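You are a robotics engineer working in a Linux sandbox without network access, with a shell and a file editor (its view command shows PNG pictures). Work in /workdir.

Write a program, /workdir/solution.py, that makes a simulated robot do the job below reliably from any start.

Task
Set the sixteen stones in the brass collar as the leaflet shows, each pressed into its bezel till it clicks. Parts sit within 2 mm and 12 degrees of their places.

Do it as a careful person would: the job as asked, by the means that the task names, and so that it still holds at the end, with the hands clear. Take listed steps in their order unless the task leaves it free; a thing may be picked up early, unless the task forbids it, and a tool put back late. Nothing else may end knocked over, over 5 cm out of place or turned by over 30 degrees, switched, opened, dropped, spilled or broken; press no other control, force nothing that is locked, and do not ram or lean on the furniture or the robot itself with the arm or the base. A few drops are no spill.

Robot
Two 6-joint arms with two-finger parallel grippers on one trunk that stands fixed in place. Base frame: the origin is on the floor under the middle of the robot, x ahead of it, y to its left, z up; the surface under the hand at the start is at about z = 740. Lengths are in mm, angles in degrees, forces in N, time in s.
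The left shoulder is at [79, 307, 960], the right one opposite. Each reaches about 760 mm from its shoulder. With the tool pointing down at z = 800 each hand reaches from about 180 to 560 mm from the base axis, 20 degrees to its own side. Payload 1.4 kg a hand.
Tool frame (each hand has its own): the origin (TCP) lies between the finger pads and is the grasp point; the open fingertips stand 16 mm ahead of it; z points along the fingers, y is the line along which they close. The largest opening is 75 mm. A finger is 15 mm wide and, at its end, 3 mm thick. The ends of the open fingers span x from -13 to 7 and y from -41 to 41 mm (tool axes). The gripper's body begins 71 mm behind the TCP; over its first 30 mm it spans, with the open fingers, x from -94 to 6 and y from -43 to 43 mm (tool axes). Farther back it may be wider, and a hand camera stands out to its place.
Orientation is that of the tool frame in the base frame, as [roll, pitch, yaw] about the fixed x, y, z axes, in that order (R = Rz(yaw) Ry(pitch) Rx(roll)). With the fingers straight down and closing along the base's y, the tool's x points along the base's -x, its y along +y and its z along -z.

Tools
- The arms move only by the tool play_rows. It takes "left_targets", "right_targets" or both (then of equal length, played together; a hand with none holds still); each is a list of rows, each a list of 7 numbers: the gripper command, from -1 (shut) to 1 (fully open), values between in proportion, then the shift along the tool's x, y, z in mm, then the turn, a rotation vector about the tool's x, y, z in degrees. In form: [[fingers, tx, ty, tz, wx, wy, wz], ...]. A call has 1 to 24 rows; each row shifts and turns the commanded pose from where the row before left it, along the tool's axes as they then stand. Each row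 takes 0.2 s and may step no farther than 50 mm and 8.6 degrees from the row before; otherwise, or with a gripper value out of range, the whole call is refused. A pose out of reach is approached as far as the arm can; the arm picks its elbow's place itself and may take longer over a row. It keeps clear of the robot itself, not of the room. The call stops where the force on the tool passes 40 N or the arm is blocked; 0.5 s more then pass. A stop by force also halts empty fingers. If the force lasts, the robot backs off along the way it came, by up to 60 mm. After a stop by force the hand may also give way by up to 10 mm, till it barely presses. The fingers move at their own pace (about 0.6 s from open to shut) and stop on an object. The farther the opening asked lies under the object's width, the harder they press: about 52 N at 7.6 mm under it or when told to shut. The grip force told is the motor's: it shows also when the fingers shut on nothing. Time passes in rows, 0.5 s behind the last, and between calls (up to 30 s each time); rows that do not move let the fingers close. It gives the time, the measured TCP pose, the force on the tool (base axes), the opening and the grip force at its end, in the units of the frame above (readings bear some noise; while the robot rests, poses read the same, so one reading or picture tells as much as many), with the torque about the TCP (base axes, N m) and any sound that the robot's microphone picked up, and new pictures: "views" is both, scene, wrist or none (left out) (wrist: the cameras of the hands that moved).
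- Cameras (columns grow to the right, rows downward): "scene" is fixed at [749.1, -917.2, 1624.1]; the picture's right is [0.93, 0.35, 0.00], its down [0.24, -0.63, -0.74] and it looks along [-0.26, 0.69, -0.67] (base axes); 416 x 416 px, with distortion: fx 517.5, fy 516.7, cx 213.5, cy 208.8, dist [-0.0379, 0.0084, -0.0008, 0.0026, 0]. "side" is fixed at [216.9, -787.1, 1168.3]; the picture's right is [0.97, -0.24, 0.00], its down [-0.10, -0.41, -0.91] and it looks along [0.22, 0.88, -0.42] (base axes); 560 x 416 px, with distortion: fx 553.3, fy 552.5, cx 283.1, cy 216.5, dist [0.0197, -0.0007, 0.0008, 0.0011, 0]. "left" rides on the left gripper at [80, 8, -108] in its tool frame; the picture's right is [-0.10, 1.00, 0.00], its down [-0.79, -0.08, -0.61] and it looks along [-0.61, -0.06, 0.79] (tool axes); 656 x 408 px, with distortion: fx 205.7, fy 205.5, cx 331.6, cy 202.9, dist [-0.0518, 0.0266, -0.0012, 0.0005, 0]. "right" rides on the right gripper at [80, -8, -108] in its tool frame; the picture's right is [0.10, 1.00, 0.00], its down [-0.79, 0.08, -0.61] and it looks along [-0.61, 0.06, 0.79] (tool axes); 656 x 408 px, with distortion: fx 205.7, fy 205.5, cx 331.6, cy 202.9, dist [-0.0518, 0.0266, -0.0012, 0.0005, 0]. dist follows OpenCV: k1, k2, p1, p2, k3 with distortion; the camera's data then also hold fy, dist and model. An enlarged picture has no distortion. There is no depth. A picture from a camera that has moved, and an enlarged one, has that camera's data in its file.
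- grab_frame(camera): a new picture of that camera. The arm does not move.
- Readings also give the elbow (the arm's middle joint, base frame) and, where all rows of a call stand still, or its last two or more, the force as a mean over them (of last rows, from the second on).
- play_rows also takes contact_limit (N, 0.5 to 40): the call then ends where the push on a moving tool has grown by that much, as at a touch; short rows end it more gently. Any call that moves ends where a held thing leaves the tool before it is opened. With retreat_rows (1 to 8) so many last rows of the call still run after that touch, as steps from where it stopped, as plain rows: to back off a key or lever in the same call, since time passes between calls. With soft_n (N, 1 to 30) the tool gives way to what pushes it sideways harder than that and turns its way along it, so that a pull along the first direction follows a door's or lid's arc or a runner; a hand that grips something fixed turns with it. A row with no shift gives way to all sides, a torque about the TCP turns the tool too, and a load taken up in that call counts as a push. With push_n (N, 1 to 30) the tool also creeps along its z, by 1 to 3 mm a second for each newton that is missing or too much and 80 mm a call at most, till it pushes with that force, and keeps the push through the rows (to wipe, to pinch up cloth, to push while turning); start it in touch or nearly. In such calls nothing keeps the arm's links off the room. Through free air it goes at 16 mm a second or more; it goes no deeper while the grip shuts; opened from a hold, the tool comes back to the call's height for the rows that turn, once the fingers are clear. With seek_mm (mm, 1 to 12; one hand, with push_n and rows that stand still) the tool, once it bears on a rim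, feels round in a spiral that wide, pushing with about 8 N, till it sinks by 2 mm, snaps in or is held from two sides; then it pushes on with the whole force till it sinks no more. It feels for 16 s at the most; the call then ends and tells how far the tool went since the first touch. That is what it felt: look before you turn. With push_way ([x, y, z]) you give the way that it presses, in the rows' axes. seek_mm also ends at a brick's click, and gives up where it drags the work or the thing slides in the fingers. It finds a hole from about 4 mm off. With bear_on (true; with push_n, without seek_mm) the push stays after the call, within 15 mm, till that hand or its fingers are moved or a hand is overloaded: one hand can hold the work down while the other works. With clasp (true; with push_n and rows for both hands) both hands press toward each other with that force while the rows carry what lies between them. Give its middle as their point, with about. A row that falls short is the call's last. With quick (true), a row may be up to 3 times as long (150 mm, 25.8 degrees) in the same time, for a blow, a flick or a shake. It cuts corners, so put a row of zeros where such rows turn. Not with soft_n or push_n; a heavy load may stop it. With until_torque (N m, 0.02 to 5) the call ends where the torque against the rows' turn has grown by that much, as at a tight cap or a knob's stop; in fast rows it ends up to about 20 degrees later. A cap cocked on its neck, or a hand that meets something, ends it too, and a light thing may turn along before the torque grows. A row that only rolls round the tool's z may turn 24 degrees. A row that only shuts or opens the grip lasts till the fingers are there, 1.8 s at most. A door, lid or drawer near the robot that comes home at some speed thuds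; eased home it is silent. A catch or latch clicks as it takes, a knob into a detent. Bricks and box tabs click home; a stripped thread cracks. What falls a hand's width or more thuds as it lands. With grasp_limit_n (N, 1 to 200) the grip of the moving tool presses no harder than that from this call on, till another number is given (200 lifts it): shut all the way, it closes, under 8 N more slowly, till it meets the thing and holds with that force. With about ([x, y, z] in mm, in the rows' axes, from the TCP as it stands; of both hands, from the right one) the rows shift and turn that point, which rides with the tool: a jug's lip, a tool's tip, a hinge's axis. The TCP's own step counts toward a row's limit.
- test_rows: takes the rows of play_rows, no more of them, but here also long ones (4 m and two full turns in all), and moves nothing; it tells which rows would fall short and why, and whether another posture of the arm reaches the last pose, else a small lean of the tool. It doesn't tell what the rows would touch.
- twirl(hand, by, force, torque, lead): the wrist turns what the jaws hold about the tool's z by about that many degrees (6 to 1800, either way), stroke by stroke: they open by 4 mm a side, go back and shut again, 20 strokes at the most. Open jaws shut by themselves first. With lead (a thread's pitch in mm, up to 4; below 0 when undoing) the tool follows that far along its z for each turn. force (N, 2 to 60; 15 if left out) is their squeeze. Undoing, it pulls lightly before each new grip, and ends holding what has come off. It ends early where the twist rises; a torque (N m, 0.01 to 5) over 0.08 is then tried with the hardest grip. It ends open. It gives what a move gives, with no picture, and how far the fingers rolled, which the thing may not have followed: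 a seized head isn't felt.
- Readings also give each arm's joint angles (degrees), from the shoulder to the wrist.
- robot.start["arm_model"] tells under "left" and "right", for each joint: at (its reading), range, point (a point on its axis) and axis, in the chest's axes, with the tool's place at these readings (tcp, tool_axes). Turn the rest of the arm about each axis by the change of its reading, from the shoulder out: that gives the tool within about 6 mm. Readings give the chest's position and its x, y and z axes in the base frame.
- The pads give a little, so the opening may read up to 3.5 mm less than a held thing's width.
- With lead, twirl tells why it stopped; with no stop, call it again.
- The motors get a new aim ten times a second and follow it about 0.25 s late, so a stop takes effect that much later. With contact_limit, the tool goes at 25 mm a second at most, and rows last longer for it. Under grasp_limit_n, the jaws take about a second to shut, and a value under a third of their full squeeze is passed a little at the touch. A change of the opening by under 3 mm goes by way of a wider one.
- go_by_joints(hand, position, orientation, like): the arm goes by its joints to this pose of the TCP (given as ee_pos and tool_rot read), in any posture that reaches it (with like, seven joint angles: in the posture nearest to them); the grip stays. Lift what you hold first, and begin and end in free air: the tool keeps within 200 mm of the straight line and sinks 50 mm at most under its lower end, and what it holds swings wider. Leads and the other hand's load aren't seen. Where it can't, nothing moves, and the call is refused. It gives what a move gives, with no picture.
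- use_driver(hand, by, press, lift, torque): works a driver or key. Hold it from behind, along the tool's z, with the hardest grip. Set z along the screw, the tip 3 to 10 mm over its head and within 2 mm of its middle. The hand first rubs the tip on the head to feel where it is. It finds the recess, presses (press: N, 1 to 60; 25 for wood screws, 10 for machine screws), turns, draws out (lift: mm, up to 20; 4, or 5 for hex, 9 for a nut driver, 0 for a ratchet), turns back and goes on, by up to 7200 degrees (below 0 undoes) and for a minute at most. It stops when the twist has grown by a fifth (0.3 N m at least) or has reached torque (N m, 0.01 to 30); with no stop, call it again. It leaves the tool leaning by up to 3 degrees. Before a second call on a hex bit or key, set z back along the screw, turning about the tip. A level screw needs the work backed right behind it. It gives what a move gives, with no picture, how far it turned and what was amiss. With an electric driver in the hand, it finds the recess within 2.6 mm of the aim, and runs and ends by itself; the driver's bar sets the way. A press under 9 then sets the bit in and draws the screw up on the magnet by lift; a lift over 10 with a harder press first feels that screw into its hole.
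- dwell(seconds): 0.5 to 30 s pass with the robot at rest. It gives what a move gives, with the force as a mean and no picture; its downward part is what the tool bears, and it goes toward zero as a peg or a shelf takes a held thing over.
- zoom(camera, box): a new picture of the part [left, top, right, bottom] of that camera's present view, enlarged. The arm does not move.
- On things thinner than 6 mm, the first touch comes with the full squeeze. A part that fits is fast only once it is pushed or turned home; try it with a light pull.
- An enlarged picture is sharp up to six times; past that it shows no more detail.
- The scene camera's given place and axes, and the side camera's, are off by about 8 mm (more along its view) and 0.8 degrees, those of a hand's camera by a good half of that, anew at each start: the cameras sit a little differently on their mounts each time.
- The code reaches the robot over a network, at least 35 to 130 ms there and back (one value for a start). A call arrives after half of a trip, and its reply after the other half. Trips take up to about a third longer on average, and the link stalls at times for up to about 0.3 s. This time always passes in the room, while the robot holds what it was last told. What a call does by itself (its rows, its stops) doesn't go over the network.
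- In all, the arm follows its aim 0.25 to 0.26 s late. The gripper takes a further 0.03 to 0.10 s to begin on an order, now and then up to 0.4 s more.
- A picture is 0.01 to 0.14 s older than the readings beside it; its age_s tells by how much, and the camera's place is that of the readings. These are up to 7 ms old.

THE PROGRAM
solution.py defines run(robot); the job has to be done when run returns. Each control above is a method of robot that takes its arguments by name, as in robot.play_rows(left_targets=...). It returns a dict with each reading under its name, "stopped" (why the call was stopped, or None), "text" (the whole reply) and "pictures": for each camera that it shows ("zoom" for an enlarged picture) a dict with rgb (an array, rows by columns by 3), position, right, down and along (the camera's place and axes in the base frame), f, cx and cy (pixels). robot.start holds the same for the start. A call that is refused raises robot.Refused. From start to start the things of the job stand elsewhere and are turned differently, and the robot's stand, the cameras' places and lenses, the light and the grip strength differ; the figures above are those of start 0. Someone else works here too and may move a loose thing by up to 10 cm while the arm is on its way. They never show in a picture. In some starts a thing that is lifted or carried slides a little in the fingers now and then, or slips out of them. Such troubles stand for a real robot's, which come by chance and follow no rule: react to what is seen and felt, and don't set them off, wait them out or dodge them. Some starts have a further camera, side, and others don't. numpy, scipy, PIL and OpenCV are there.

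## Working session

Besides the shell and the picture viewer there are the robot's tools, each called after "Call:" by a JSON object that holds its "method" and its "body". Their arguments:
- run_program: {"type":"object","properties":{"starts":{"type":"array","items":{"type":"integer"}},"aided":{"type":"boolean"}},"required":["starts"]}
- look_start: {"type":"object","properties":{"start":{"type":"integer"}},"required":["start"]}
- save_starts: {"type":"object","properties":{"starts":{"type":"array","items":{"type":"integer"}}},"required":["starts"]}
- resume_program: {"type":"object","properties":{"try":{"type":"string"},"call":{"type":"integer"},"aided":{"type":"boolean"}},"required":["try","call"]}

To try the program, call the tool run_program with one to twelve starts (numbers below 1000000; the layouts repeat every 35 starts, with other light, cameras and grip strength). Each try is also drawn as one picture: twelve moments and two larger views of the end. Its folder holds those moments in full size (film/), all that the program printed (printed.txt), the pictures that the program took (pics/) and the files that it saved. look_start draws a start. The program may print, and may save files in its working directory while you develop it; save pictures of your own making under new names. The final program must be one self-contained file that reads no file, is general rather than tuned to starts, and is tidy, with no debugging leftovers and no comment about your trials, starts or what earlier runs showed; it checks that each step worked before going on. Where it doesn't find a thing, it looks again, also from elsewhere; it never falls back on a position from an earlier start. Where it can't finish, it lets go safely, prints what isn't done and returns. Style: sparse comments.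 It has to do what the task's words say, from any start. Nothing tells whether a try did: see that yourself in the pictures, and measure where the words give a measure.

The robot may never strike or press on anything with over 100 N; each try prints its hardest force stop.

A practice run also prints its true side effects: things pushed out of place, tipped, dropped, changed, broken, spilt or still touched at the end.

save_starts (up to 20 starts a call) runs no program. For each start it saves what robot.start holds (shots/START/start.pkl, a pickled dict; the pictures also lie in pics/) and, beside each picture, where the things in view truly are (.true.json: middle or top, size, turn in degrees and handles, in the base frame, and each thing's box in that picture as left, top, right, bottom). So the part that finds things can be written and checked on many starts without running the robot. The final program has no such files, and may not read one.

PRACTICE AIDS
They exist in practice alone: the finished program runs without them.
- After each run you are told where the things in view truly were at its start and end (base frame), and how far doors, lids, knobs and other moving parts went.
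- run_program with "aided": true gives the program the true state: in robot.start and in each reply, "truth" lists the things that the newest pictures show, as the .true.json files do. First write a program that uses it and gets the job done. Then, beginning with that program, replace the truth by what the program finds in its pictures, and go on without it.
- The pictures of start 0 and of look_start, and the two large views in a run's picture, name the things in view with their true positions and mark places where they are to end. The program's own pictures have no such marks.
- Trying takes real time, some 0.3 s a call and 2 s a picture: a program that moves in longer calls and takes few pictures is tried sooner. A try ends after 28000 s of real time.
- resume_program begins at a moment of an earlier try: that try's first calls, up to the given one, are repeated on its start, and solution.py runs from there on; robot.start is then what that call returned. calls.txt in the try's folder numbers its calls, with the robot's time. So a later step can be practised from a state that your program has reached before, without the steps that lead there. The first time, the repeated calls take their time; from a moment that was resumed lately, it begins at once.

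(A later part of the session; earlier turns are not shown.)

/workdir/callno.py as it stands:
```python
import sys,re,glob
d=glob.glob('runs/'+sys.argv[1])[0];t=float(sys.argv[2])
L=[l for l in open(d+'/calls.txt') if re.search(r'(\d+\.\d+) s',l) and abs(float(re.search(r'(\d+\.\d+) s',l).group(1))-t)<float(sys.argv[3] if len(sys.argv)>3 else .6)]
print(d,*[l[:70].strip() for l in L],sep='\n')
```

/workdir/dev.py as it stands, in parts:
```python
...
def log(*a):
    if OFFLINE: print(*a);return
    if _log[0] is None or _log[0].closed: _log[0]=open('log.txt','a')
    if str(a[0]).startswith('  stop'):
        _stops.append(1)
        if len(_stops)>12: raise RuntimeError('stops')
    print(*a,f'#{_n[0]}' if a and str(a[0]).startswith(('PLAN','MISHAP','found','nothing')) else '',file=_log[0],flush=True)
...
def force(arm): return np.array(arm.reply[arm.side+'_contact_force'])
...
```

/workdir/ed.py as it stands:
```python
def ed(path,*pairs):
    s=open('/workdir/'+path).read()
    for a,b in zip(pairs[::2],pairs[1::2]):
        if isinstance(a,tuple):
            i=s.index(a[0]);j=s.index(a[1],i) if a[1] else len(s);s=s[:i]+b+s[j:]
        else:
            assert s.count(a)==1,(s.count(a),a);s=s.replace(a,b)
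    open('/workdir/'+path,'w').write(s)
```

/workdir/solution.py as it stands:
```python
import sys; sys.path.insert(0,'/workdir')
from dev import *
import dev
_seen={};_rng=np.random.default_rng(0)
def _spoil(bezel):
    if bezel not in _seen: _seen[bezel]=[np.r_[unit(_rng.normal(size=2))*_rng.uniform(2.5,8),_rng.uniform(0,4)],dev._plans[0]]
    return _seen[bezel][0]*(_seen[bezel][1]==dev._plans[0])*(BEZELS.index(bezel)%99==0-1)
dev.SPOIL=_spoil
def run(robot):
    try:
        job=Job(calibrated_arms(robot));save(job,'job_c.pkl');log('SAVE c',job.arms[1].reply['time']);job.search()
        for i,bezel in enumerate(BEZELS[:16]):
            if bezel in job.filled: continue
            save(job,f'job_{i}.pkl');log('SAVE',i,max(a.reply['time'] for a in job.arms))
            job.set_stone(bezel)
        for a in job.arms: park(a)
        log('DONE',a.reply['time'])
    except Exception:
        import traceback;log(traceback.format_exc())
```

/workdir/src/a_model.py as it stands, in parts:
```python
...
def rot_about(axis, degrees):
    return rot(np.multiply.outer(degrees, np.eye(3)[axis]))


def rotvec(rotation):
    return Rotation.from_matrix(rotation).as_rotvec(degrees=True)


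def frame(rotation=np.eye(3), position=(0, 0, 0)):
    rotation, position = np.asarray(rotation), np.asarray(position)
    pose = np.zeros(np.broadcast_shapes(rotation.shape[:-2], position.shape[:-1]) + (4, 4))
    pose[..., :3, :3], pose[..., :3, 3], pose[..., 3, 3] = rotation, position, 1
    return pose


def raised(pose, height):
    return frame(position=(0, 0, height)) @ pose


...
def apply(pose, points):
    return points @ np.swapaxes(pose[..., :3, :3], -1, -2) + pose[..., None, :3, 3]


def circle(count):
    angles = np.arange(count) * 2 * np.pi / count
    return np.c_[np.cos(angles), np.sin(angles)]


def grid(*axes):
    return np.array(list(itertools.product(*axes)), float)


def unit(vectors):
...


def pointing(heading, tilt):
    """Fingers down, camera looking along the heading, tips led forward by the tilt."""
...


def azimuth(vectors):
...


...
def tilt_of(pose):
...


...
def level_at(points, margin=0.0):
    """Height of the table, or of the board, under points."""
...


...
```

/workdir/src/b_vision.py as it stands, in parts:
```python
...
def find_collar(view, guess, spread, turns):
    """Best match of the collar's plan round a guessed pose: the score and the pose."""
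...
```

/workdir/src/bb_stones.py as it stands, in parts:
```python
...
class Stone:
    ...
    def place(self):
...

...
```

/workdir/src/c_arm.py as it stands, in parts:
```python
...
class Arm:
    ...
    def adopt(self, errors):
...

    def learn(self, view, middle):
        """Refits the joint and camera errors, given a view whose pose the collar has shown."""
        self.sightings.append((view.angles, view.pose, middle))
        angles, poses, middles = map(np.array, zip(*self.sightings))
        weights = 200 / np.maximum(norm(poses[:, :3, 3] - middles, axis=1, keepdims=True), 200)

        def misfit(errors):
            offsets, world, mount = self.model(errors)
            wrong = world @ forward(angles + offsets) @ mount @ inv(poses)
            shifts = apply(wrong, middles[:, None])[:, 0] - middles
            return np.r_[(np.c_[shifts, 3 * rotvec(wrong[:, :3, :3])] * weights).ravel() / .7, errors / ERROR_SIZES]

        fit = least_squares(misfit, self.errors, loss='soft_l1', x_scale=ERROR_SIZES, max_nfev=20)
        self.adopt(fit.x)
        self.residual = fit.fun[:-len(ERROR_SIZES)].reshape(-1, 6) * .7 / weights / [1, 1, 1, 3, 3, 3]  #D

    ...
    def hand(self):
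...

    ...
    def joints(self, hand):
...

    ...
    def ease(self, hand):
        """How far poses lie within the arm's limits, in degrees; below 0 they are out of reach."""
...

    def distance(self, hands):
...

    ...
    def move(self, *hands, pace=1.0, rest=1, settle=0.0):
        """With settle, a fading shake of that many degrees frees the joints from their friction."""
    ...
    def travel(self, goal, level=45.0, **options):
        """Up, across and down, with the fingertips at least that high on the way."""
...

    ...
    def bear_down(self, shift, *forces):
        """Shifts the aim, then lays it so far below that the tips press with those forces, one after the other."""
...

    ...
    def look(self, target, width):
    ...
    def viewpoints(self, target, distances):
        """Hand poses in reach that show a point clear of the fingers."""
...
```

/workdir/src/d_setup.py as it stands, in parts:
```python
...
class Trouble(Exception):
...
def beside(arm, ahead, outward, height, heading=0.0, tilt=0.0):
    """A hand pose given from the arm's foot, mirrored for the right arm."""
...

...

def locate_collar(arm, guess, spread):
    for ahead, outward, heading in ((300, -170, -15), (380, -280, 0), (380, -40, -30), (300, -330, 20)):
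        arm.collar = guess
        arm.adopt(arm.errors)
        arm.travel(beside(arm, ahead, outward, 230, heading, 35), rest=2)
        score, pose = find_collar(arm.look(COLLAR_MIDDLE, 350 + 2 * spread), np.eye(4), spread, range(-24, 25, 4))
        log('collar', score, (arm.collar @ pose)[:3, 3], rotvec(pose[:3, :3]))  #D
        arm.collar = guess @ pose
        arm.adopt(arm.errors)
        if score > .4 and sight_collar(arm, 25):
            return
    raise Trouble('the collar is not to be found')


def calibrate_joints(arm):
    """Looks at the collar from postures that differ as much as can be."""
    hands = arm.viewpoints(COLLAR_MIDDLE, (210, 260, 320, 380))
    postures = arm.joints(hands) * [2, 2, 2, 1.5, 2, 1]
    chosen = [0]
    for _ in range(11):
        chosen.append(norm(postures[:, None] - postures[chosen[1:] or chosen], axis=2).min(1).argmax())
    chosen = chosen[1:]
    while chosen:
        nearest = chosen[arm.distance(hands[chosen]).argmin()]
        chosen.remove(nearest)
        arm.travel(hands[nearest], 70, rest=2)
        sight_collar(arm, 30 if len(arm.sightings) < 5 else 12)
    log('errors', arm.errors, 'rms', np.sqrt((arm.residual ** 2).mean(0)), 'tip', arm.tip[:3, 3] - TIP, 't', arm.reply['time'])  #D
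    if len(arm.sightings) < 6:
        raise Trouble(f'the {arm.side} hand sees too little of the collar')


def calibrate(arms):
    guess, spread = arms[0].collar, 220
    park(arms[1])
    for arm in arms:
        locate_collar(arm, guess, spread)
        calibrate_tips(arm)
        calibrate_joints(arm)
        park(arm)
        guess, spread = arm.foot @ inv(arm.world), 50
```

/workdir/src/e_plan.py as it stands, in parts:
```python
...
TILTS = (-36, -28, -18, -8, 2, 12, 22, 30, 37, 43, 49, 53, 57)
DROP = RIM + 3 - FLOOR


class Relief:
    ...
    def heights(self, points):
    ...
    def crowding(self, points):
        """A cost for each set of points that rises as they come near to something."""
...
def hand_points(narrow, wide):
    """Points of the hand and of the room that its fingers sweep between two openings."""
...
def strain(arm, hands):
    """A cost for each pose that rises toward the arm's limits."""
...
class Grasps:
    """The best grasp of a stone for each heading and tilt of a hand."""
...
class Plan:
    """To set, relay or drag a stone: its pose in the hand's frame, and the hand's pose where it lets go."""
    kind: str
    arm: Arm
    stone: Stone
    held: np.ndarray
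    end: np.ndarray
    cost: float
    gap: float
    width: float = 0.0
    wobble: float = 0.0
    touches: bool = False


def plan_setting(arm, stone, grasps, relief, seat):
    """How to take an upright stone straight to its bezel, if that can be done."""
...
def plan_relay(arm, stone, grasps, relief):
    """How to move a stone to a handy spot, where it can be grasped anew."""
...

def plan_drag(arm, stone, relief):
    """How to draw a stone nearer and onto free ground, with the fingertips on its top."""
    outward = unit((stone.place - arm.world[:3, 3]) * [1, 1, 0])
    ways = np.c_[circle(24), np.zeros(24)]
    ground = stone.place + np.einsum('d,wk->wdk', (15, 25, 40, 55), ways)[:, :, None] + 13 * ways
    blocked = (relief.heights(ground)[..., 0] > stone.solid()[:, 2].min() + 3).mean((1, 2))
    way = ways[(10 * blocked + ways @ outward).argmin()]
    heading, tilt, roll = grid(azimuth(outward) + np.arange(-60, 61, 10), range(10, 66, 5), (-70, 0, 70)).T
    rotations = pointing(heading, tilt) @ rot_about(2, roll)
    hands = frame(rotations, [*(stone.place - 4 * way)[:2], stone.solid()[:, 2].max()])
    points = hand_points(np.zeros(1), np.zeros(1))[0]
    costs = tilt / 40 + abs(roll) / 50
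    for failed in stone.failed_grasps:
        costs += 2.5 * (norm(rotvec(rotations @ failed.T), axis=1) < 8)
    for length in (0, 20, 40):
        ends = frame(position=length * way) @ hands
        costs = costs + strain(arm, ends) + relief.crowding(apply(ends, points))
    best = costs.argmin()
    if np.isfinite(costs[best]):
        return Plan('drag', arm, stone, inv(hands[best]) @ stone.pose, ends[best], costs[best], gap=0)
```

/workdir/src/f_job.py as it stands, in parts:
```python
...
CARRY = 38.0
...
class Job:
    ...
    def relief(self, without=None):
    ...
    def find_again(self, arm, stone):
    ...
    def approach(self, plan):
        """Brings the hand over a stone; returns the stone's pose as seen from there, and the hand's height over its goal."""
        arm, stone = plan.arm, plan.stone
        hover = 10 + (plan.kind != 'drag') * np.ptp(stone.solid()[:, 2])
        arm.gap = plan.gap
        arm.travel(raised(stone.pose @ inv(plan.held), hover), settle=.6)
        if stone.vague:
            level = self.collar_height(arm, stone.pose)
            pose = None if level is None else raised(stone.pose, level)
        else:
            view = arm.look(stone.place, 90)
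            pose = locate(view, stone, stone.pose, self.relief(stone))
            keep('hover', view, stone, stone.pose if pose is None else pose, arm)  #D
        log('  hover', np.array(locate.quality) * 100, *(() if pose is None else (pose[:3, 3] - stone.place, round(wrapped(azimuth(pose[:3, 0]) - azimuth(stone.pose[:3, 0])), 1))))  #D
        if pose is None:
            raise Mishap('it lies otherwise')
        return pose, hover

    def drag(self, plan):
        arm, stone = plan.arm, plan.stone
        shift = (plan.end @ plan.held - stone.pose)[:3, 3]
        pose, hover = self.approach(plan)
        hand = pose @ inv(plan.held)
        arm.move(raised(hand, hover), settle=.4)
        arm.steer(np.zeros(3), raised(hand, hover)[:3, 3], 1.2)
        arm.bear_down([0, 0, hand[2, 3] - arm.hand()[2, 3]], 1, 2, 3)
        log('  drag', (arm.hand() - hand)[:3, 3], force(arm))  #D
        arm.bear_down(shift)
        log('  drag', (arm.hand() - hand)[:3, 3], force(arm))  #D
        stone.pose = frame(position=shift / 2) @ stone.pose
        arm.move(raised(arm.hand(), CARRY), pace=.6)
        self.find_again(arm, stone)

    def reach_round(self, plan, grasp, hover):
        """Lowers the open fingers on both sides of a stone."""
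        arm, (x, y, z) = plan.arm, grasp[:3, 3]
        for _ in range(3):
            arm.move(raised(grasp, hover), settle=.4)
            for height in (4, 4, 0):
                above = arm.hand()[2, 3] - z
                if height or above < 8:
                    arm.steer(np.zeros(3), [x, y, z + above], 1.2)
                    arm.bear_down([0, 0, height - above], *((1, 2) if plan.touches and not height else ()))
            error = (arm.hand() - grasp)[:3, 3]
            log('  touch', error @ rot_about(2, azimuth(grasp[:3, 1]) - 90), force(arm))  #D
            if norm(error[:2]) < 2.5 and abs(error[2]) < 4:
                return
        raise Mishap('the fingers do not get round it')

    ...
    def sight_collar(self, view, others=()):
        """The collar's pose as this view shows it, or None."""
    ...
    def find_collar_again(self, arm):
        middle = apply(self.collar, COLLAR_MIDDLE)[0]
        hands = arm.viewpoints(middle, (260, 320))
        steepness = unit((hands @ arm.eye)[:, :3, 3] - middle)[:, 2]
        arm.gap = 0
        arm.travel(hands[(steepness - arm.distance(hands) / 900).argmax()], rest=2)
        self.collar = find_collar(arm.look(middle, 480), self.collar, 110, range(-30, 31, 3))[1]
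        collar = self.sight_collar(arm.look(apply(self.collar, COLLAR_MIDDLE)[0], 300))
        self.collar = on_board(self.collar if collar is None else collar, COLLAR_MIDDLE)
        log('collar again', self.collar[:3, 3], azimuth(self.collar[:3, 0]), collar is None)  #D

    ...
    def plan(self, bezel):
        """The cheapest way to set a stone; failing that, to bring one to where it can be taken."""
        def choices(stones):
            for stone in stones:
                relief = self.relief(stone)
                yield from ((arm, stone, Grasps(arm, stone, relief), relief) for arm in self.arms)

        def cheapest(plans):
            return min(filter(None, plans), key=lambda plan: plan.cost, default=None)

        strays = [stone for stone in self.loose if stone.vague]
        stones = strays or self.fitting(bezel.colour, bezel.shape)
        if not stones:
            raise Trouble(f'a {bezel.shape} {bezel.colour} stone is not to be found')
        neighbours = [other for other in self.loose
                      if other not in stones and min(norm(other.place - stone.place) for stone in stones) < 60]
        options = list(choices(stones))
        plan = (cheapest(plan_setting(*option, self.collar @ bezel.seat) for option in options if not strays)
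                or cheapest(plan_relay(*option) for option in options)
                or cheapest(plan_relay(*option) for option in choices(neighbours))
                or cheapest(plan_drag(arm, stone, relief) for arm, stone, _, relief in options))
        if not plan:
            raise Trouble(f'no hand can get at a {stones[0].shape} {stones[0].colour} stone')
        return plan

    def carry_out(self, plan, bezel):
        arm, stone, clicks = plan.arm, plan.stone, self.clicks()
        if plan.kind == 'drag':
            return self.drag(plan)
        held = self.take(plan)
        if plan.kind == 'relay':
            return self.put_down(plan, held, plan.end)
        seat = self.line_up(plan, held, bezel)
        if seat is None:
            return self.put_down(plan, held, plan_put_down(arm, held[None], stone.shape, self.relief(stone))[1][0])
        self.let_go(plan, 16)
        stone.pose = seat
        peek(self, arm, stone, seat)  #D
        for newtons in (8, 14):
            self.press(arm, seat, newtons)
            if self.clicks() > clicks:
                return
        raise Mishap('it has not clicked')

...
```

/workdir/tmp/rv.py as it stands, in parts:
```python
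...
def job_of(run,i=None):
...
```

```bash
cd /workdir && cat > tmp/t25.py <<'E'
import json,glob,cv2,numpy as np
F=sorted(glob.glob('runs/035_start30/pics/*zoom.png'))[-7:];print(F)
ims=[cv2.resize(cv2.imread(f),(492,306)) for f in F]
ims.append(ims[0]*0)
cv2.imwrite('tmp/a.png',np.vstack([np.hstack(ims[i:i+2]) for i in (0,2,4,6)]))
E
python tmp/t25.py; grep -h '^errors' runs/03[05]*/log.txt | cut -c1-120 | head -44; grep -h '^collar' runs/03[05]*/log.txt | awk '{print $2,$3,$4}' | tr '\n' ';' | cut -c1-1800
```

```text
['runs/035_start30/pics/044_zoom.png', 'runs/035_start30/pics/046_zoom.png', 'runs/035_start30/pics/047_zoom.png', 'runs/035_start30/pics/050_zoom.png', 'runs/035_start30/pics/051_zoom.png', 'runs/035_start30/pics/053_zoom.png', 'runs/035_start30/pics/054_zoom.png']
errors [  0.1   0.2   0.3  -3.2  -1.4  -0.8  24.3 -20.8  -5.3  -0.3   2.4   4.8  -4.1   0.2  -0.1  -0.2] rms [0.9 0.7 1.
errors [ -0.    0.1   1.   -1.9  -0.7  -1.6 -14.1 -10.3   0.5   0.3  13.7   0.5  -7.7   0.3  -0.1  -0.1] rms [1.2 1.4 1.
errors [ -0.    0.5  -0.2   2.8  -0.3   0.7 -40.1  22.   -1.3  -0.2   0.6  -0.1  -1.7   0.2   0.2   0.2] rms [1.3 1.1 1.
errors [ -0.1   0.5   0.7   1.5   1.1   1.5 -41.6 -14.   -1.4   0.6   2.5   2.3  -2.7   0.5  -0.1  -0.1] rms [1.1 1.  1.
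errors [ -0.1   0.1   0.6   3.7  -0.2   1.4 -59.3  31.1  -0.2  -0.3   7.8   3.  -10.4   0.    0.1   0.1] rms [1.2 1.4 1.
errors [ -0.    0.7   0.1   2.1   0.4  -0.1 -42.9 -25.1  -0.4   0.3  -0.2   2.6   2.6   0.5   0.2   0.1] rms [1.  1.2 0.
errors [  0.1   0.4  -0.1   1.3  -1.3  -1.2 -29.9   3.9   0.   -0.4   2.3   1.3 -10.7   0.6  -0.   -0.1] rms [1.1 1.  0.
errors [  0.5   0.3   0.2   0.2  -2.2   2.8  10.9 -13.   -2.   -3.6  -2.7  -0.2  -2.9   0.2   0.2   0.3] rms [1.1 0.8 0.
errors [  0.3   0.3   0.7   0.5   0.2   4.  -35.9  11.7  -5.   -4.1   2.4  -1.3  -0.7   0.3  -0.5  -0.2] rms [1.4 1.1 1.
errors [ -0.2   0.7  -0.    2.7  -0.2  -1.9 -24.5 -24.7   1.1   3.8  -1.1  -5.5   3.   -0.1   0.    0. ] rms [0.7 0.9 1.
errors [-0.2  0.2  0.4  1.5  2.3 -1.  -9.7 40.6 -4.1  0.3  1.6  5.7  2.7 -0.2  0.2  0. ] rms [1.3 1.4 1.2 0.2 0.3 0.2] t
errors [ 0.3  0.4  0.2 -2.7 -0.4  2.3 28.9  5.6 -1.9 -4.3  5.7 -2.7 -3.  -0.2 -0.1  0.1] rms [1.  1.  0.7 0.3 0.3 0.2] t
errors [ -0.    0.1   0.3  -3.    0.9   0.1  34.3 -10.9  -3.1   0.3  -0.2  -1.8  -0.9   0.2  -0.1  -0. ] rms [0.9 0.9 1.
errors [  0.2   0.8   0.5   2.1   1.2   4.2 -33.3  -8.5   0.7  -3.7  -5.4   4.2  -0.3   0.2   0.3   0.2] rms [0.9 1.1 1.
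errors [ -0.1   0.1   0.6   0.6   1.4  -0.1 -24.4  21.2  -3.2   0.1  12.4  -1.5 -10.1   0.1  -0.    0. ] rms [1.2 1.3 0.
errors [-0.4  0.3 -0.2 -2.6  0.8 -2.2 44.  39.1 -0.6  3.6 -2.5 -0.1 -6.  -0.4 -0.4 -0.3] rms [0.8 1.2 1.  0.1 0.1 0.2] t
errors [ 0.  -0.   0.5  0.4  0.   0.4 -3.4  4.4 -1.6 -0.3 -1.4 -0.9  3.5 -0.4  0.2  0.2] rms [1.2 1.1 1.7 0.3 0.2 0.1] t
errors [-0.2  0.4  0.8 -2.2 -0.8 -2.3 16.9 -0.6 -4.1  4.2 -4.2  2.2  9.9 -0.  -0.4 -0.5] rms [1.1 0.6 1.  0.2 0.2 0.2] t
errors [  0.2  -0.    0.6   0.9   1.5   1.2 -13.9  18.4  -1.7  -3.7  -3.9  -4.7   1.8   0.1   0.1   0.2] rms [1.1 1.7 1.
errors [ -0.1   0.3   0.2   2.6  -1.4  -2.4 -15.  -25.6  -0.2   3.2  -5.6  -1.4   4.4   0.4   0.   -0. ] rms [1.2 0.8 0.
errors [-0.   0.3  0.1  0.   0.6 -0.1 -1.7  2.9 -3.6  0.1  3.3 -1.6 -2.1 -0.1 -0.  -0. ] rms [1.2 0.8 1.2 0.3 0.3 0.2] t
errors [ 0.   0.7  0.3 -1.8 -0.5 -1.5 14.4  3.2 -4.1  0.2 -3.  -2.9  6.2  0.1  0.1  0.1] rms [1.  1.3 1.4 0.3 0.4 0.2] t
errors [ 0.2  0.2 -0.   1.   0.8  3.6 -4.8 12.2 -1.3 -3.7 -0.8 -1.3  1.5  0.6 -0.   0.1] rms [1.4 0.8 1.  0.2 0.2 0.2] t
errors [  0.1   0.2   0.4  -0.   -1.4  -0.9  -2.9 -11.6  -0.5  -0.4  -4.6   6.2   3.6   0.    0.2   0. ] rms [1.2 1.3 1.
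errors [ -0.1   0.4   0.3   1.8  -1.6  -1.7 -34.   -3.4  -1.7   3.1  -1.9  -2.4  -0.2  -0.2  -0.2  -0.2] rms [1.3 1.  1.
errors [-0.5  0.   0.6 -2.   1.2 -4.  -2.4 14.7 -1.5  4.9  4.3  1.1 -8.9  0.2 -0.3 -0.4] rms [1.1 0.8 1.1 0.3 0.3 0.2] t
errors [-0.1  0.3 -0.  -3.9  1.9  0.8 53.5 -7.4 -3.4  0.3 -2.5  0.  -3.2 -0.2 -0.1 -0.1] rms [1.3 0.8 0.9 0.2 0.2 0.2] t
errors [  0.2   0.7   0.2   2.    2.7   2.9 -42.   -8.4  -0.3  -3.4   0.5  -0.    5.5   0.2  -0.1   0. ] rms [1.3 1.1 0.
errors [ -0.2   0.2   0.2   0.5  -1.2  -2.3 -25.5   0.7  -4.6   3.5   6.8  -0.9  -9.3   0.2   0.3   0.2] rms [1.2 1.2 1.
errors [  0.    0.4   0.3   0.7   0.7  -0.6 -19.7  15.   -3.1  -0.2   6.1  -0.1  -5.9   0.2   0.    0. ] rms [1.5 1.  1.
errors [ -0.3   0.3   0.5   2.1   1.8  -3.4 -51.4 -12.3   2.1   4.4   4.7   1.   -3.5  -0.1  -0.   -0.1] rms [1.3 0.5 0.
errors [-0.1  0.4 -0.2  0.   1.2  0.8  3.1  6.6 -1.1  0.2  0.8 -0.1 -7.7  0.  -0.2 -0.1] rms [1.3 1.  1.  0.2 0.2 0.2] t
errors [ -0.1   0.4   0.6   2.2   1.2  -1.  -51.8 -17.6   0.3   0.7   1.2   1.9  -1.5  -0.1   0.3   0.2] rms [1.1 1.1 1.
errors [ -0.1   0.    0.1   1.7   1.3   0.1 -18.8  21.4  -0.6   0.1   0.9  -1.2  -2.9   0.3   0.1   0.1] rms [1.1 0.9 1.
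errors [ 0.1  0.5  0.3 -1.7 -1.9 -0.6 10.7 -3.5 -4.3 -0.1  6.4  0.3 -5.8  0.2  0.3  0.2] rms [1.  0.8 1.4 0.3 0.3 0.2] t
errors [ -0.    0.3   0.    2.6   0.1  -1.5 -29.   16.8  -0.3  -0.4  -3.9   4.5  -1.3   0.2   0.   -0.1] rms [1.6 1.  0.
errors [ 0.1  0.4  0.2 -3.1 -2.5  1.4 44.4 11.8 -3.9 -0.1  5.   2.8  1.9  0.4 -0.1 -0.1] rms [0.9 1.1 2.  0.3 0.3 0.2] t
errors [  0.2  -0.    0.6   0.9   1.5   1.2 -13.8  18.6  -1.7  -3.7  -4.   -4.8   1.7   0.1   0.2   0.2] rms [1.  1.8 1.
errors [ -0.1   0.3   0.1   2.7  -1.4  -2.4 -15.2 -25.6  -0.1   3.1  -5.3  -1.2   4.5   0.4   0.   -0. ] rms [1.2 0.9 0.
0.6542519927024841 [572. 69.5;0.7494021654129028 [604.8 66.2;0.6157695055007935 [614. -22.;0.6151910424232483 [615.5 27.9;0.5840738415718079 [627.5 18.5;0.5640591979026794 [618.9 84.9;0.7157564163208008 [608. 45.5;0.7586621642112732 [574.8 68.4;0.620103120803833 [669.5 -53.5;0.551619827747345 [667. -16.4;0.6060952544212341 [652. -22.4;0.7612891793251038 [642.5 -83.5;0.6963686943054199 [617.3 -48.;0.7542155385017395 [564.5 66.5;0.724105179309845 [602.7 79.1;0.8042511940002441 [707. 35.;0.5403295755386353 [653.6 19.7;again [-2.5 -0.;again [-3. -0.5;again [-2. 0.5;again [-2.5 -0.;again [-3. -0.5;again [-2. 0.5;again [-2.5 -0.;again [-3. -0.5;again [-2. 0.5;again [-2.5 -0.;again [-3. -0.5;again [-3.5 -1.;0.7593619227409363 [587. 48.5;0.7191725373268127 [575.6 53.9;0.8061903715133667 [699.5 -56.5;0.6727447509765625 [715.3 -24.5;0.7647150754928589 [694.3 -27.6;0.6917968988418579 [638. 2.;0.6905168890953064 [626.8 2.9;0.6696490049362183 [587. 149.;0.6416935920715332 [589.8 166.3;0.7360192537307739 [608. 45.5;0.7742236852645874 [594.3 40.7;0.557876706123352 [551. 119.;0.6585646271705627 [611.4 133.6;0.8077957034111023 [657.5 143.;0.3352665603160858 [683.1 195.5;0.46919289231300354 [674.1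 195.6;0.46119585633277893 [677.1 195.5;0.55303955078125 [668.1 195.6;0.7767686247825623 [602. -64.;0.6159675717353821 [625.4 -33.2;again [-0.3 0.5;0.7277045845985413 [582.5 51.5;0.5684613585472107 [622.5 81.7;0.7601416110992432 [599. 36.5;0.7767720222473145 [582.7 55.9;0.7114263772964478 [603.5 134.;0.6850835680961609 [557.5 141.4;0.8072473406791687 [699.5 -56.5;0.6732966303825378 [715.3 -24.3;0.7649619579315186 [694.3 -27.4;
```

View /workdir/tmp/a.png

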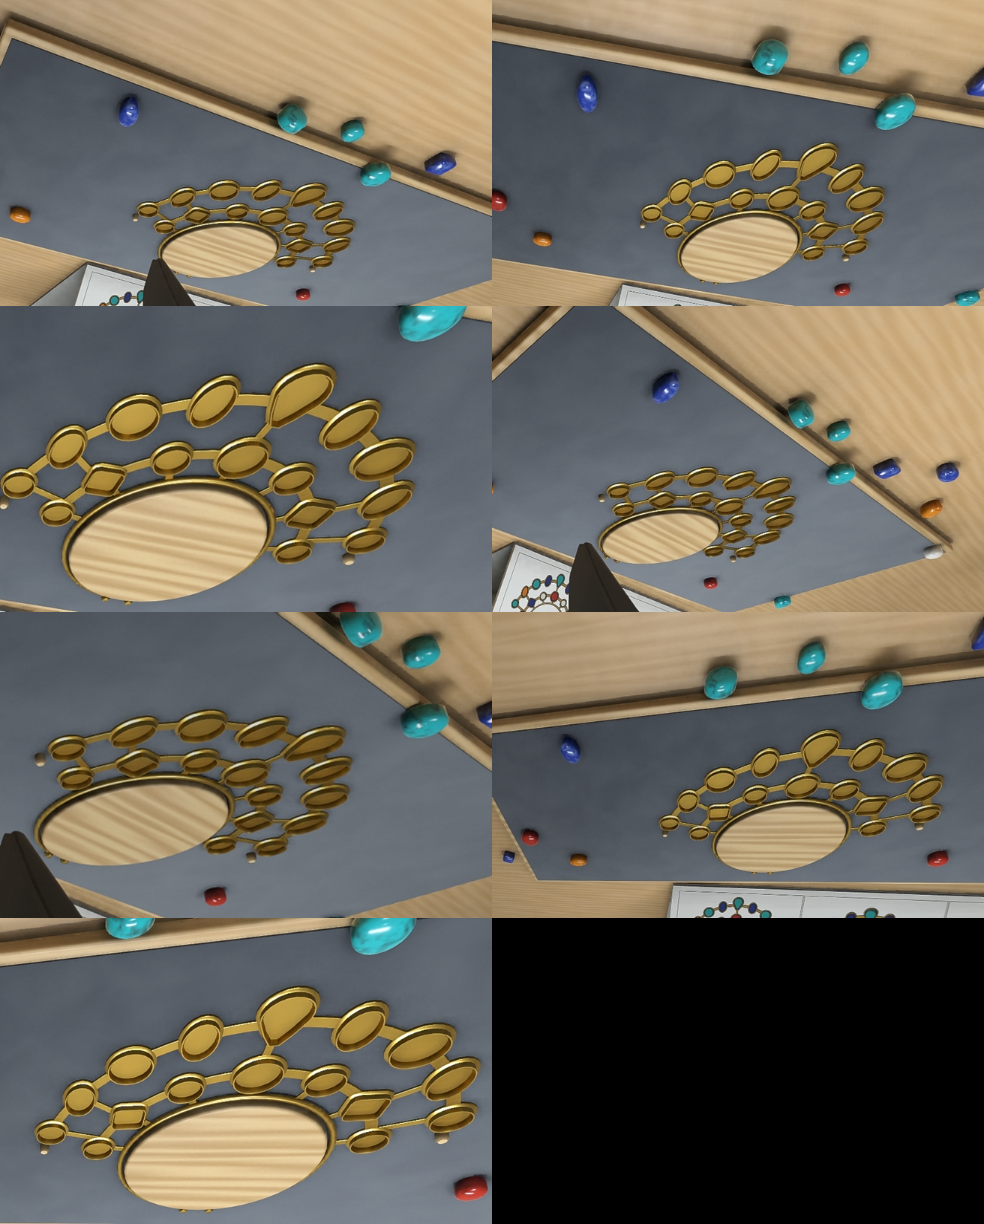

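```bash
cd /workdir && python - <<'E'
from ed import ed
ed('src/e_plan.py',("def plan_drag(",None),'''def plan_rake(arm, stone, relief):
    """How to draw a stone nearer and onto free ground, with the flat side of the shut fingers."""
    outward, solid = unit((stone.place - arm.world[:3, 3]) * [1, 1, 0]), stone.solid()
    heading, tilt, roll = grid(azimuth(outward) + np.arange(-60, 61, 10), range(10, 61, 5), range(-75, 76, 15)).T
    rotations = pointing(heading, tilt) @ rot_about(2, roll)
    faces, across, along = np.moveaxis(rotations, -1, 0)
    ways, level = unit(faces * [1, 1, 0]), solid[:, 2].min()
    back = (faces @ (stone.place - solid).T).max(1) / (faces * ways).sum(1) + 3
    down = (stone.place[2] - level - FINGER[0, 2] * abs(across[:, 2])) / -along[:, 2]
    hands = frame(rotations, stone.place - ways * back[:, None] + along * down[:, None])
    costs = 4 * ways @ outward + tilt / 40 + abs(roll) / 50
    for failed in stone.failed_grasps:
        costs += 1.5 * (norm(rotvec(rotations @ failed.T), axis=1) < 12)
    points, ring = hand_points(np.zeros(1), np.zeros(1))[0], np.c_[circle(24) * 13, np.zeros(24)]
    for length in (0, 15, 30, 45):
        ends = frame(position=length * ways) @ hands
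        ground = relief.heights(stone.place + length * ways[:, None] + ring)
        costs += 10 * (ground > level + 3).mean((1, 2)) + (strain(arm, ends) + relief.crowding(apply(ends, points))) / 4
        costs[level_at(ends[:, :3, 3], -4) < level - 3] = np.inf
    best = costs.argmin()
    if np.isfinite(costs[best]):
        return Plan('rake', arm, stone, inv(hands[best]) @ stone.pose, ends[best], costs[best], gap=0, touches=True)
''','To set, relay or drag a stone','To set, relay or rake a stone','DROP = RIM + 3 - FLOOR\n','DROP = RIM + 3 - FLOOR\nSAFE_REACH = 682.0\n')
ed('src/f_job.py',("    def drag(self, plan):","    def reach_round("),'''    def rake(self, plan):
        arm, stone = plan.arm, plan.stone
        shift = (plan.end @ plan.held - stone.pose)[:3, 3]
        pose, hover = self.approach(plan)
        start = pose @ inv(plan.held)
        self.reach_round(plan, start, hover)
        for part in np.linspace(0, 1, 8)[1:]:
            error = start[:3, 3] + part * shift - arm.hand()[:3, 3]
            arm.bear_down([*np.clip(error[:2], -12, 12), min(error[2] + 2, 0)])
            log('  rake', (arm.hand() - start)[:3, 3] - part * shift, force(arm))  #D
        stone.pose = frame(position=shift * .8) @ stone.pose
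        arm.move(raised(arm.hand(), CARRY), pace=.6)
        self.find_again(arm, stone)

''',"hover = 10 + (plan.kind != 'drag') * np.ptp(stone.solid()[:, 2])","hover = 10 + np.ptp(stone.solid()[:, 2])",
'''"""Lowers the open fingers on both sides of a stone."""''','''"""Lowers the fingers beside a stone."""''',
"""        if plan.kind == 'drag':
            return self.drag(plan)""","""        if plan.kind == 'rake':
            return self.rake(plan)""",
"""        plan = (cheapest(plan_setting(*option, self.collar @ bezel.seat) for option in options if not strays)
                or cheapest(plan_relay(*option) for option in options)
                or cheapest(plan_relay(*option) for option in choices(neighbours))
                or cheapest(plan_drag(arm, stone, relief) for arm, stone, _, relief in options))
""","""        near = [(arm, stone, *rest) for arm, stone, *rest in options
                if norm((stone.place - arm.world[:3, 3])[:2]) < SAFE_REACH]
        plan = (cheapest(plan_setting(*option, self.collar @ bezel.seat) for option in near if not strays)
                or cheapest(plan_relay(*option) for option in near)
                or cheapest(plan_relay(*option) for option in choices(neighbours))
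                or cheapest(plan_rake(arm, stone, relief) for arm, stone, _, relief in options)
                or cheapest(plan_relay(*option) for option in options))
""",
("        hands = arm.viewpoints(middle, (260, 320))","        self.collar = find_collar("),"        look_down_on(arm, middle)\n")
ed('src/d_setup.py',("def locate_collar(","def calibrate_joints("),'''def look_down_on(arm, point):
    hands = arm.viewpoints(point, (260, 320, 380))
    if len(hands):
        steepness = unit((hands @ arm.eye)[:, :3, 3] - point)[:, 2]
        arm.gap = 0
        arm.travel(hands[(steepness - arm.distance(hands) / 900).argmax()], 70, rest=2)


def locate_collar(arm, guess):
    for ahead, outward, heading in ((300, -170, -15), (380, -280, 0), (380, -40, -30), (300, -330, 20)):
        arm.assume(guess)
        arm.travel(beside(arm, ahead, outward, 230, heading, 35), rest=2)
        for _ in range(3):
            score, pose = find_collar(arm.look(COLLAR_MIDDLE, 790), np.eye(4), 220, range(-24, 25, 4))
            log('collar', score, (arm.collar @ pose)[:3, 3], rotvec(pose[:3, :3]))  #D
            if score < .4:
                break
            arm.assume(arm.collar @ pose)
            if sight_collar(arm, 25):
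                return
            look_down_on(arm, COLLAR_MIDDLE)
    raise Trouble('the collar is not to be found')


''',"    guess, spread = arms[0].collar, 220\n","    guess = arms[0].collar\n","locate_collar(arm, guess, spread)","locate_collar(arm, guess)",
"guess, spread = arm.foot @ inv(arm.world), 50","guess = arm.foot @ inv(arm.world)")
ed('src/c_arm.py',"    def learn(self, view, middle):",'''    def assume(self, collar):
        self.collar = collar
        self.adopt(self.errors)

    def learn(self, view, middle):''')
E
cat > tmp/t21.py <<'E'
from rv import *
for i in (0,3):
  job=job_of('035_start9',i)
  for s in job.loose:
    rel=job.relief(s);G=[len(Grasps(a,s,rel).costs) for a in job.arms]
    if max(G)<6:
      for a in job.arms:
        p=plan_rake(a,s,rel)
        if p:
            H=s.pose@inv(p.held);sh=(p.end@p.held-s.pose)[:3,3]
            print(s.shape,s.colour,s.place,round(tilt_of(s.pose)),G,a.side,'tip',H[:3,3],'shift',sh,'in',round(-sh@unit((s.place-a.world[:3,3])*[1,1,0])),'joints',a.joints(H),'tilt',round(180-tilt_of(H)),round(p.cost,1))
E
cd tmp && python t21.py; grep -n -A12 'def find_collar_again' ../src/f_job.py
```

```text
large teal [ 73.2 151.2   6. ] 0 [0, 0] left tip [ 84.8 163.7   2.3] shift [-16.5 -41.9  -0. ] in 5 joints [-11.9  83.4  40.6  -5.2   4.3 -64.6] tilt 60 2.4
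teardrop teal [ 11.7 302.6  -3. ] 34 [0, 0] left tip [ 40.5 295.6 -12. ] shift [-43.7  10.6  -0. ] in 44 joints [-2.4 78.2 38.9 17.  -9.3  6.6] tilt 45 2.2
oval blue [ 63.4 -78.4   6. ] 0 [0, 0] right tip [ 72.1 -67.    2.2] shift [ -9.1 -44.1   0. ] in 20 joints [ 21.9  84.2  38.1  -4.2 -14.  -48.5] tilt 60 1.2
large teal [ 73.2 151.2   6. ] 0 [0, 0] left tip [ 84.8 163.7   2.3] shift [-16.5 -41.9  -0. ] in 5 joints [-11.9  83.4  40.6  -5.2   4.3 -64.6] tilt 60 2.4
oval blue [ 63.4 -78.4   6. ] 0 [0, 0] right tip [ 70.  -64.    1.7] shift [ -4.2 -44.8  -0. ] in 15 joints [ 16.8  79.7  41.6   0.8   7.3 -46.8] tilt 55 1.0
294:    def find_collar_again(self, arm):
295-        middle = apply(self.collar, COLLAR_MIDDLE)[0]
296-        look_down_on(arm, middle)
297-        self.collar = find_collar(arm.look(middle, 480), self.collar, 110, range(-30, 31, 3))[1]
298-        collar = self.sight_collar(arm.look(apply(self.collar, COLLAR_MIDDLE)[0], 300))
299-        self.collar = on_board(self.collar if collar is None else collar, COLLAR_MIDDLE)
300-        log('collar again', self.collar[:3, 3], azimuth(self.collar[:3, 0]), collar is None)  #D
301-
302-    def line_up(self, plan, held, bezel):
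303-        """Brings the held stone just over its bezel; returns the seat's pose, or None if that can't be done."""
304-        arm, stone = plan.arm, plan.stone
305-        arm.travel(raised(plan.end @ plan.held @ inv(held), 4), CARRY, settle=.8)
306-        for attempt in range(8):
```

```bash
cd /workdir && cat > tmp/t26.py <<'E'
from rv import *
job=job_of('035_start9',0)
stone=[s for s in job.loose if s.shape=='large' and s.place[0]>60][0];arm=job.arms[0];relief=job.relief(stone)
outward, solid = unit((stone.place - arm.world[:3, 3]) * [1, 1, 0]), stone.solid()
heading, tilt, roll = grid(azimuth(outward) + np.arange(-30, 31, 5), range(50, 66, 2), range(-75, 76, 5)).T
rotations = pointing(heading, tilt) @ rot_about(2, roll)
faces, across, along = np.moveaxis(rotations, -1, 0)
ways, level = unit(faces * [1, 1, 0]), solid[:, 2].min()
back = (faces @ (stone.place - solid).T).max(1) / (faces * ways).sum(1) + 3
down = (stone.place[2] - level - FINGER[0, 2] * abs(across[:, 2])) / -along[:, 2]
hands = frame(rotations, stone.place - ways * back[:, None] + along * down[:, None])
pts=hand_points(np.zeros(1), np.zeros(1))[0]
cr=relief.crowding(apply(hands,pts));e=arm.ease(hands);inw=-ways@outward*45
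for sg in (1,-1):
  for lim in (1.5,-4,-8):
    ok=np.isfinite(cr)&(e>lim)&(sg*roll>0)
    if ok.any():
        i=np.where(ok,inw,-99).argmax();print(sg,lim,heading[i]-azimuth(outward),tilt[i],roll[i],inw[i],cr[i],hands[i][:3,3],apply(hands[i],pts)[-90:,2].min(),arm.joints(hands[i]))
E
cd tmp; python t26.py; cd ..; grep -h '  stop' runs/03[0-5]*/log.txt | cut -c1-210 | sort | uniq -c | sort -rn | head -12
```

```text
1 1.5 0.0 62.0 65.0 9.623415037883623 0.0 [ 79.  135.7   2.4] 7.892979682785189 [-21.   86.4  36.8  -6.5   3.7  61. ]
1 -4 5.0 64.0 65.0 12.82059812360995 0.0 [ 80.7 136.1   2.4] 3.5189327156630563 [-22.2  89.4  32.1  -6.5   9.3  58.5]
1 -8 5.0 62.0 65.0 13.418070568656068 0.0 [ 80.4 136.3   2.4] 7.892979682785191 [-22.1  90.9  27.1  -1.    9.   58.1]
-1 1.5 0.0 62.0 -65.0 9.623415037883621 0.0 [ 86.2 161.6   2.4] 7.892979682785189 [ -9.4  86.4  36.8  -6.5  -6.6 -63.5]
-1 -4 -5.000000000000002 64.0 -65.0 12.82059812360995 0.25 [ 87.4 160.4   2.4] 3.5189327156630563 [ -8.2  89.4  32.1  -6.5 -12.2 -60.9]
-1 -8 -5.000000000000002 62.0 -65.0 13.418070568656068 0.25 [ 87.  160.5   2.4] 7.892979682785191 [ -8.3  90.9  27.1  -1.  -12.  -60.6]
      2   stop left stopped in row 3 (left hand): the force on the tool passed its limit at 40 N (the readings are from after the stop); the commanded pose is now the measured one [] 
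      2   stop left None ['n: row 7 (row 7: joint 4 at its end (1 is at the shoulder); short by 7.0 mm and 3.0 degrees)'] 
      1   stop right stopped in row 1 (right hand): the held thing left the tool; the commanded pose is now the measured one [] 
      1   stop right None ['an: row 7 (row 7: joint 4 at its end (1 is at the shoulder); short by 11.0 mm and 7.0 degrees)'] 
      1   stop right None ['an: row 2 (row 2: joint 4 at its end (1 is at the shoulder); short by 14.0 mm and 0.0 degrees)'] 
      1   stop left None ['n: row 7 (row 7: joint 4 at its end (1 is at the shoulder); short by 4.0 mm and 3.0 degrees)'] 
      1   stop left None ['n: row 4 (row 4: joint 4 at its end (1 is at the shoulder); short by 5.0 mm and 5.0 degrees)'] 
      1   stop left None ['n: row 3 (row 3: joint 4 at its end (1 is at the shoulder); short by 8.0 mm and 4.0 degrees)'] 
      1   stop left None ['n: row 2 (row 2: joint 4 at its end (1 is at the shoulder); short by 6.0 mm and 1.0 degrees)'] 
      1   stop left None ["n: row 1 (row 1: the arm can't take that pose from this posture; short by 0.0 mm and 3.0 degree"] 
```

```bash
cd /workdir && python - <<'E'
from ed import ed
ed('src/e_plan.py',"np.arange(-60, 61, 10), range(10, 61, 5), range(-75, 76, 15)).T","np.arange(-45, 46, 5), range(14, 63, 4), range(-70, 71, 10)).T",
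"costs = 4 * ways @ outward + tilt / 40 + abs(roll) / 50","costs = 8 * ways @ outward + tilt / 40 + abs(roll) / 50")
E
cd tmp && time python t21.py; cd ..; ./mk.sh job 035_start9 0; grep SAVE runs/035_start9/log.txt; python callno.py 035_start9 405.0
```

```text
large teal [ 73.2 151.2   6. ] 0 [0, 0] left tip [ 78.5 134.8   2.3] shift [ 4.1 44.8  0. ] in 8 joints [-19.7  84.4  40.3  -8.1  -1.9  59. ] tilt 62 1.5
teardrop teal [ 11.7 302.6  -3. ] 34 [0, 0] left tip [ 41.7 298.1 -12. ] shift [-44.5   6.7   0. ] in 45 joints [-2.9 76.6 42.8 13.3 -5.5  2.6] tilt 46 -1.6
oval blue [ 63.4 -78.4   6. ] 0 [0, 0] right tip [ 72.7 -65.9   1.9] shift [-11.2 -43.6  -0. ] in 22 joints [ 20.2  83.   37.7  -1.3  -8.  -41.7] tilt 58 -1.2
large teal [ 73.2 151.2   6. ] 0 [0, 0] left tip [ 78.5 134.8   2.3] shift [ 4.1 44.8  0. ] in 8 joints [-19.7  84.4  40.3  -8.1  -1.9  59. ] tilt 62 1.5
oval blue [ 63.4 -78.4   6. ] 0 [0, 0] right tip [ 72.7 -65.9   1.9] shift [-11.2 -43.6  -0. ] in 22 joints [ 20.2  83.   37.7  -1.3  -8.  -41.7] tilt 58 -1.2
SAVE c 123.2 
SAVE 0 405.0 
SAVE 1 891.2 
SAVE 2 939.9 
SAVE 3 1019.2 
runs/035_start9
214 405.0 s play_rows
215 405.0 s zoom
real	0m10.431s
user	0m16.088s
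sys	0m0.467s
```

Call:
{"method": "resume_program", "body": {"try": "035_start9", "call": 215, "aided": true}}

```text
start 9: the program ran to its end; ended at 2568 s after 1429 calls; force stops 0; side effects: none; picture: runs/036_start9/film.png
truly, at the start (base frame, mm): small round red stone middle [455.0, -12.0, 746.0], turned 83.0 degrees; square blue stone middle [573.0, -209.0, 758.0], turned -117.0 degrees; small round white stone middle [589.0, 138.0, 758.0], turned -113.0 degrees; large round red stone middle [510.0, -371.0, 746.0], turned 123.0 degrees; small round white stone middle [423.0, -34.0, 746.0], turned -103.0 degrees; square blue stone middle [714.0, -229.0, 758.0], turned 107.0 degrees; small round red stone middle [545.0, 252.0, 747.0], turned -180.0 degrees; small round teal stone middle [462.0, -139.0, 746.0], turned 6.0 degrees; oval orange stone middle [512.0, -156.0, 747.0], turned 101.0 degrees; large round teal stone middle [432.0, -206.0, 746.0], turned -51.0 degrees; oval blue stone middle [629.0, -255.0, 758.0], turned 39.0 degrees; teardrop teal stone middle [700.0, 254.0, 749.0], turned 105.0 degrees; oval blue stone middle [755.0, -192.0, 758.0], turned -129.0 degrees; large round teal stone middle [761.0, 105.0, 758.0], turned -62.0 degrees; oval orange stone middle [558.0, -395.0, 746.0], turned 125.0 degrees; small round teal stone middle [563.0, -333.0, 758.0], turned 180.0 degrees
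truly, at the end (base frame, mm): small round red stone middle [669.0, 30.0, 760.0], turned 104.0 degrees; square blue stone middle [637.0, 15.0, 760.0], turned 89.0 degrees; small round white stone middle [615.0, -79.0, 760.0], turned 19.0 degrees; large round red stone middle [608.0, -46.0, 760.0], turned 153.0 degrees; small round white stone middle [615.0, -12.0, 760.0], turned -90.0 degrees; square blue stone middle [637.0, -106.0, 760.0], turned 92.0 degrees; small round red stone middle [668.0, -121.0, 760.0], turned 102.0 degrees; small round teal stone middle [651.0, 60.0, 760.0], turned 3.0 degrees; oval orange stone middle [619.0, -135.0, 760.0], turned 90.0 degrees; large round teal stone middle [595.0, 20.0, 760.0], turned -13.0 degrees; oval blue stone middle [579.0, -11.0, 760.0], turned 93.0 degrees; teardrop teal stone middle [570.0, -45.0, 760.0], turned -92.0 degrees; oval blue stone middle [579.0, -80.0, 760.0], turned -91.0 degrees; large round teal stone middle [595.0, -111.0, 760.0], turned -119.0 degrees; oval orange stone middle [620.0, 44.0, 760.0], turned 88.0 degrees; small round teal stone middle [650.0, -151.0, 760.0], turned -126.0 degrees
Trying again with the small white stone: it lies otherwise.
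Trying again with the small white stone: it lies otherwise.
Trying again with the square blue stone: the fingers do not get round it.
```

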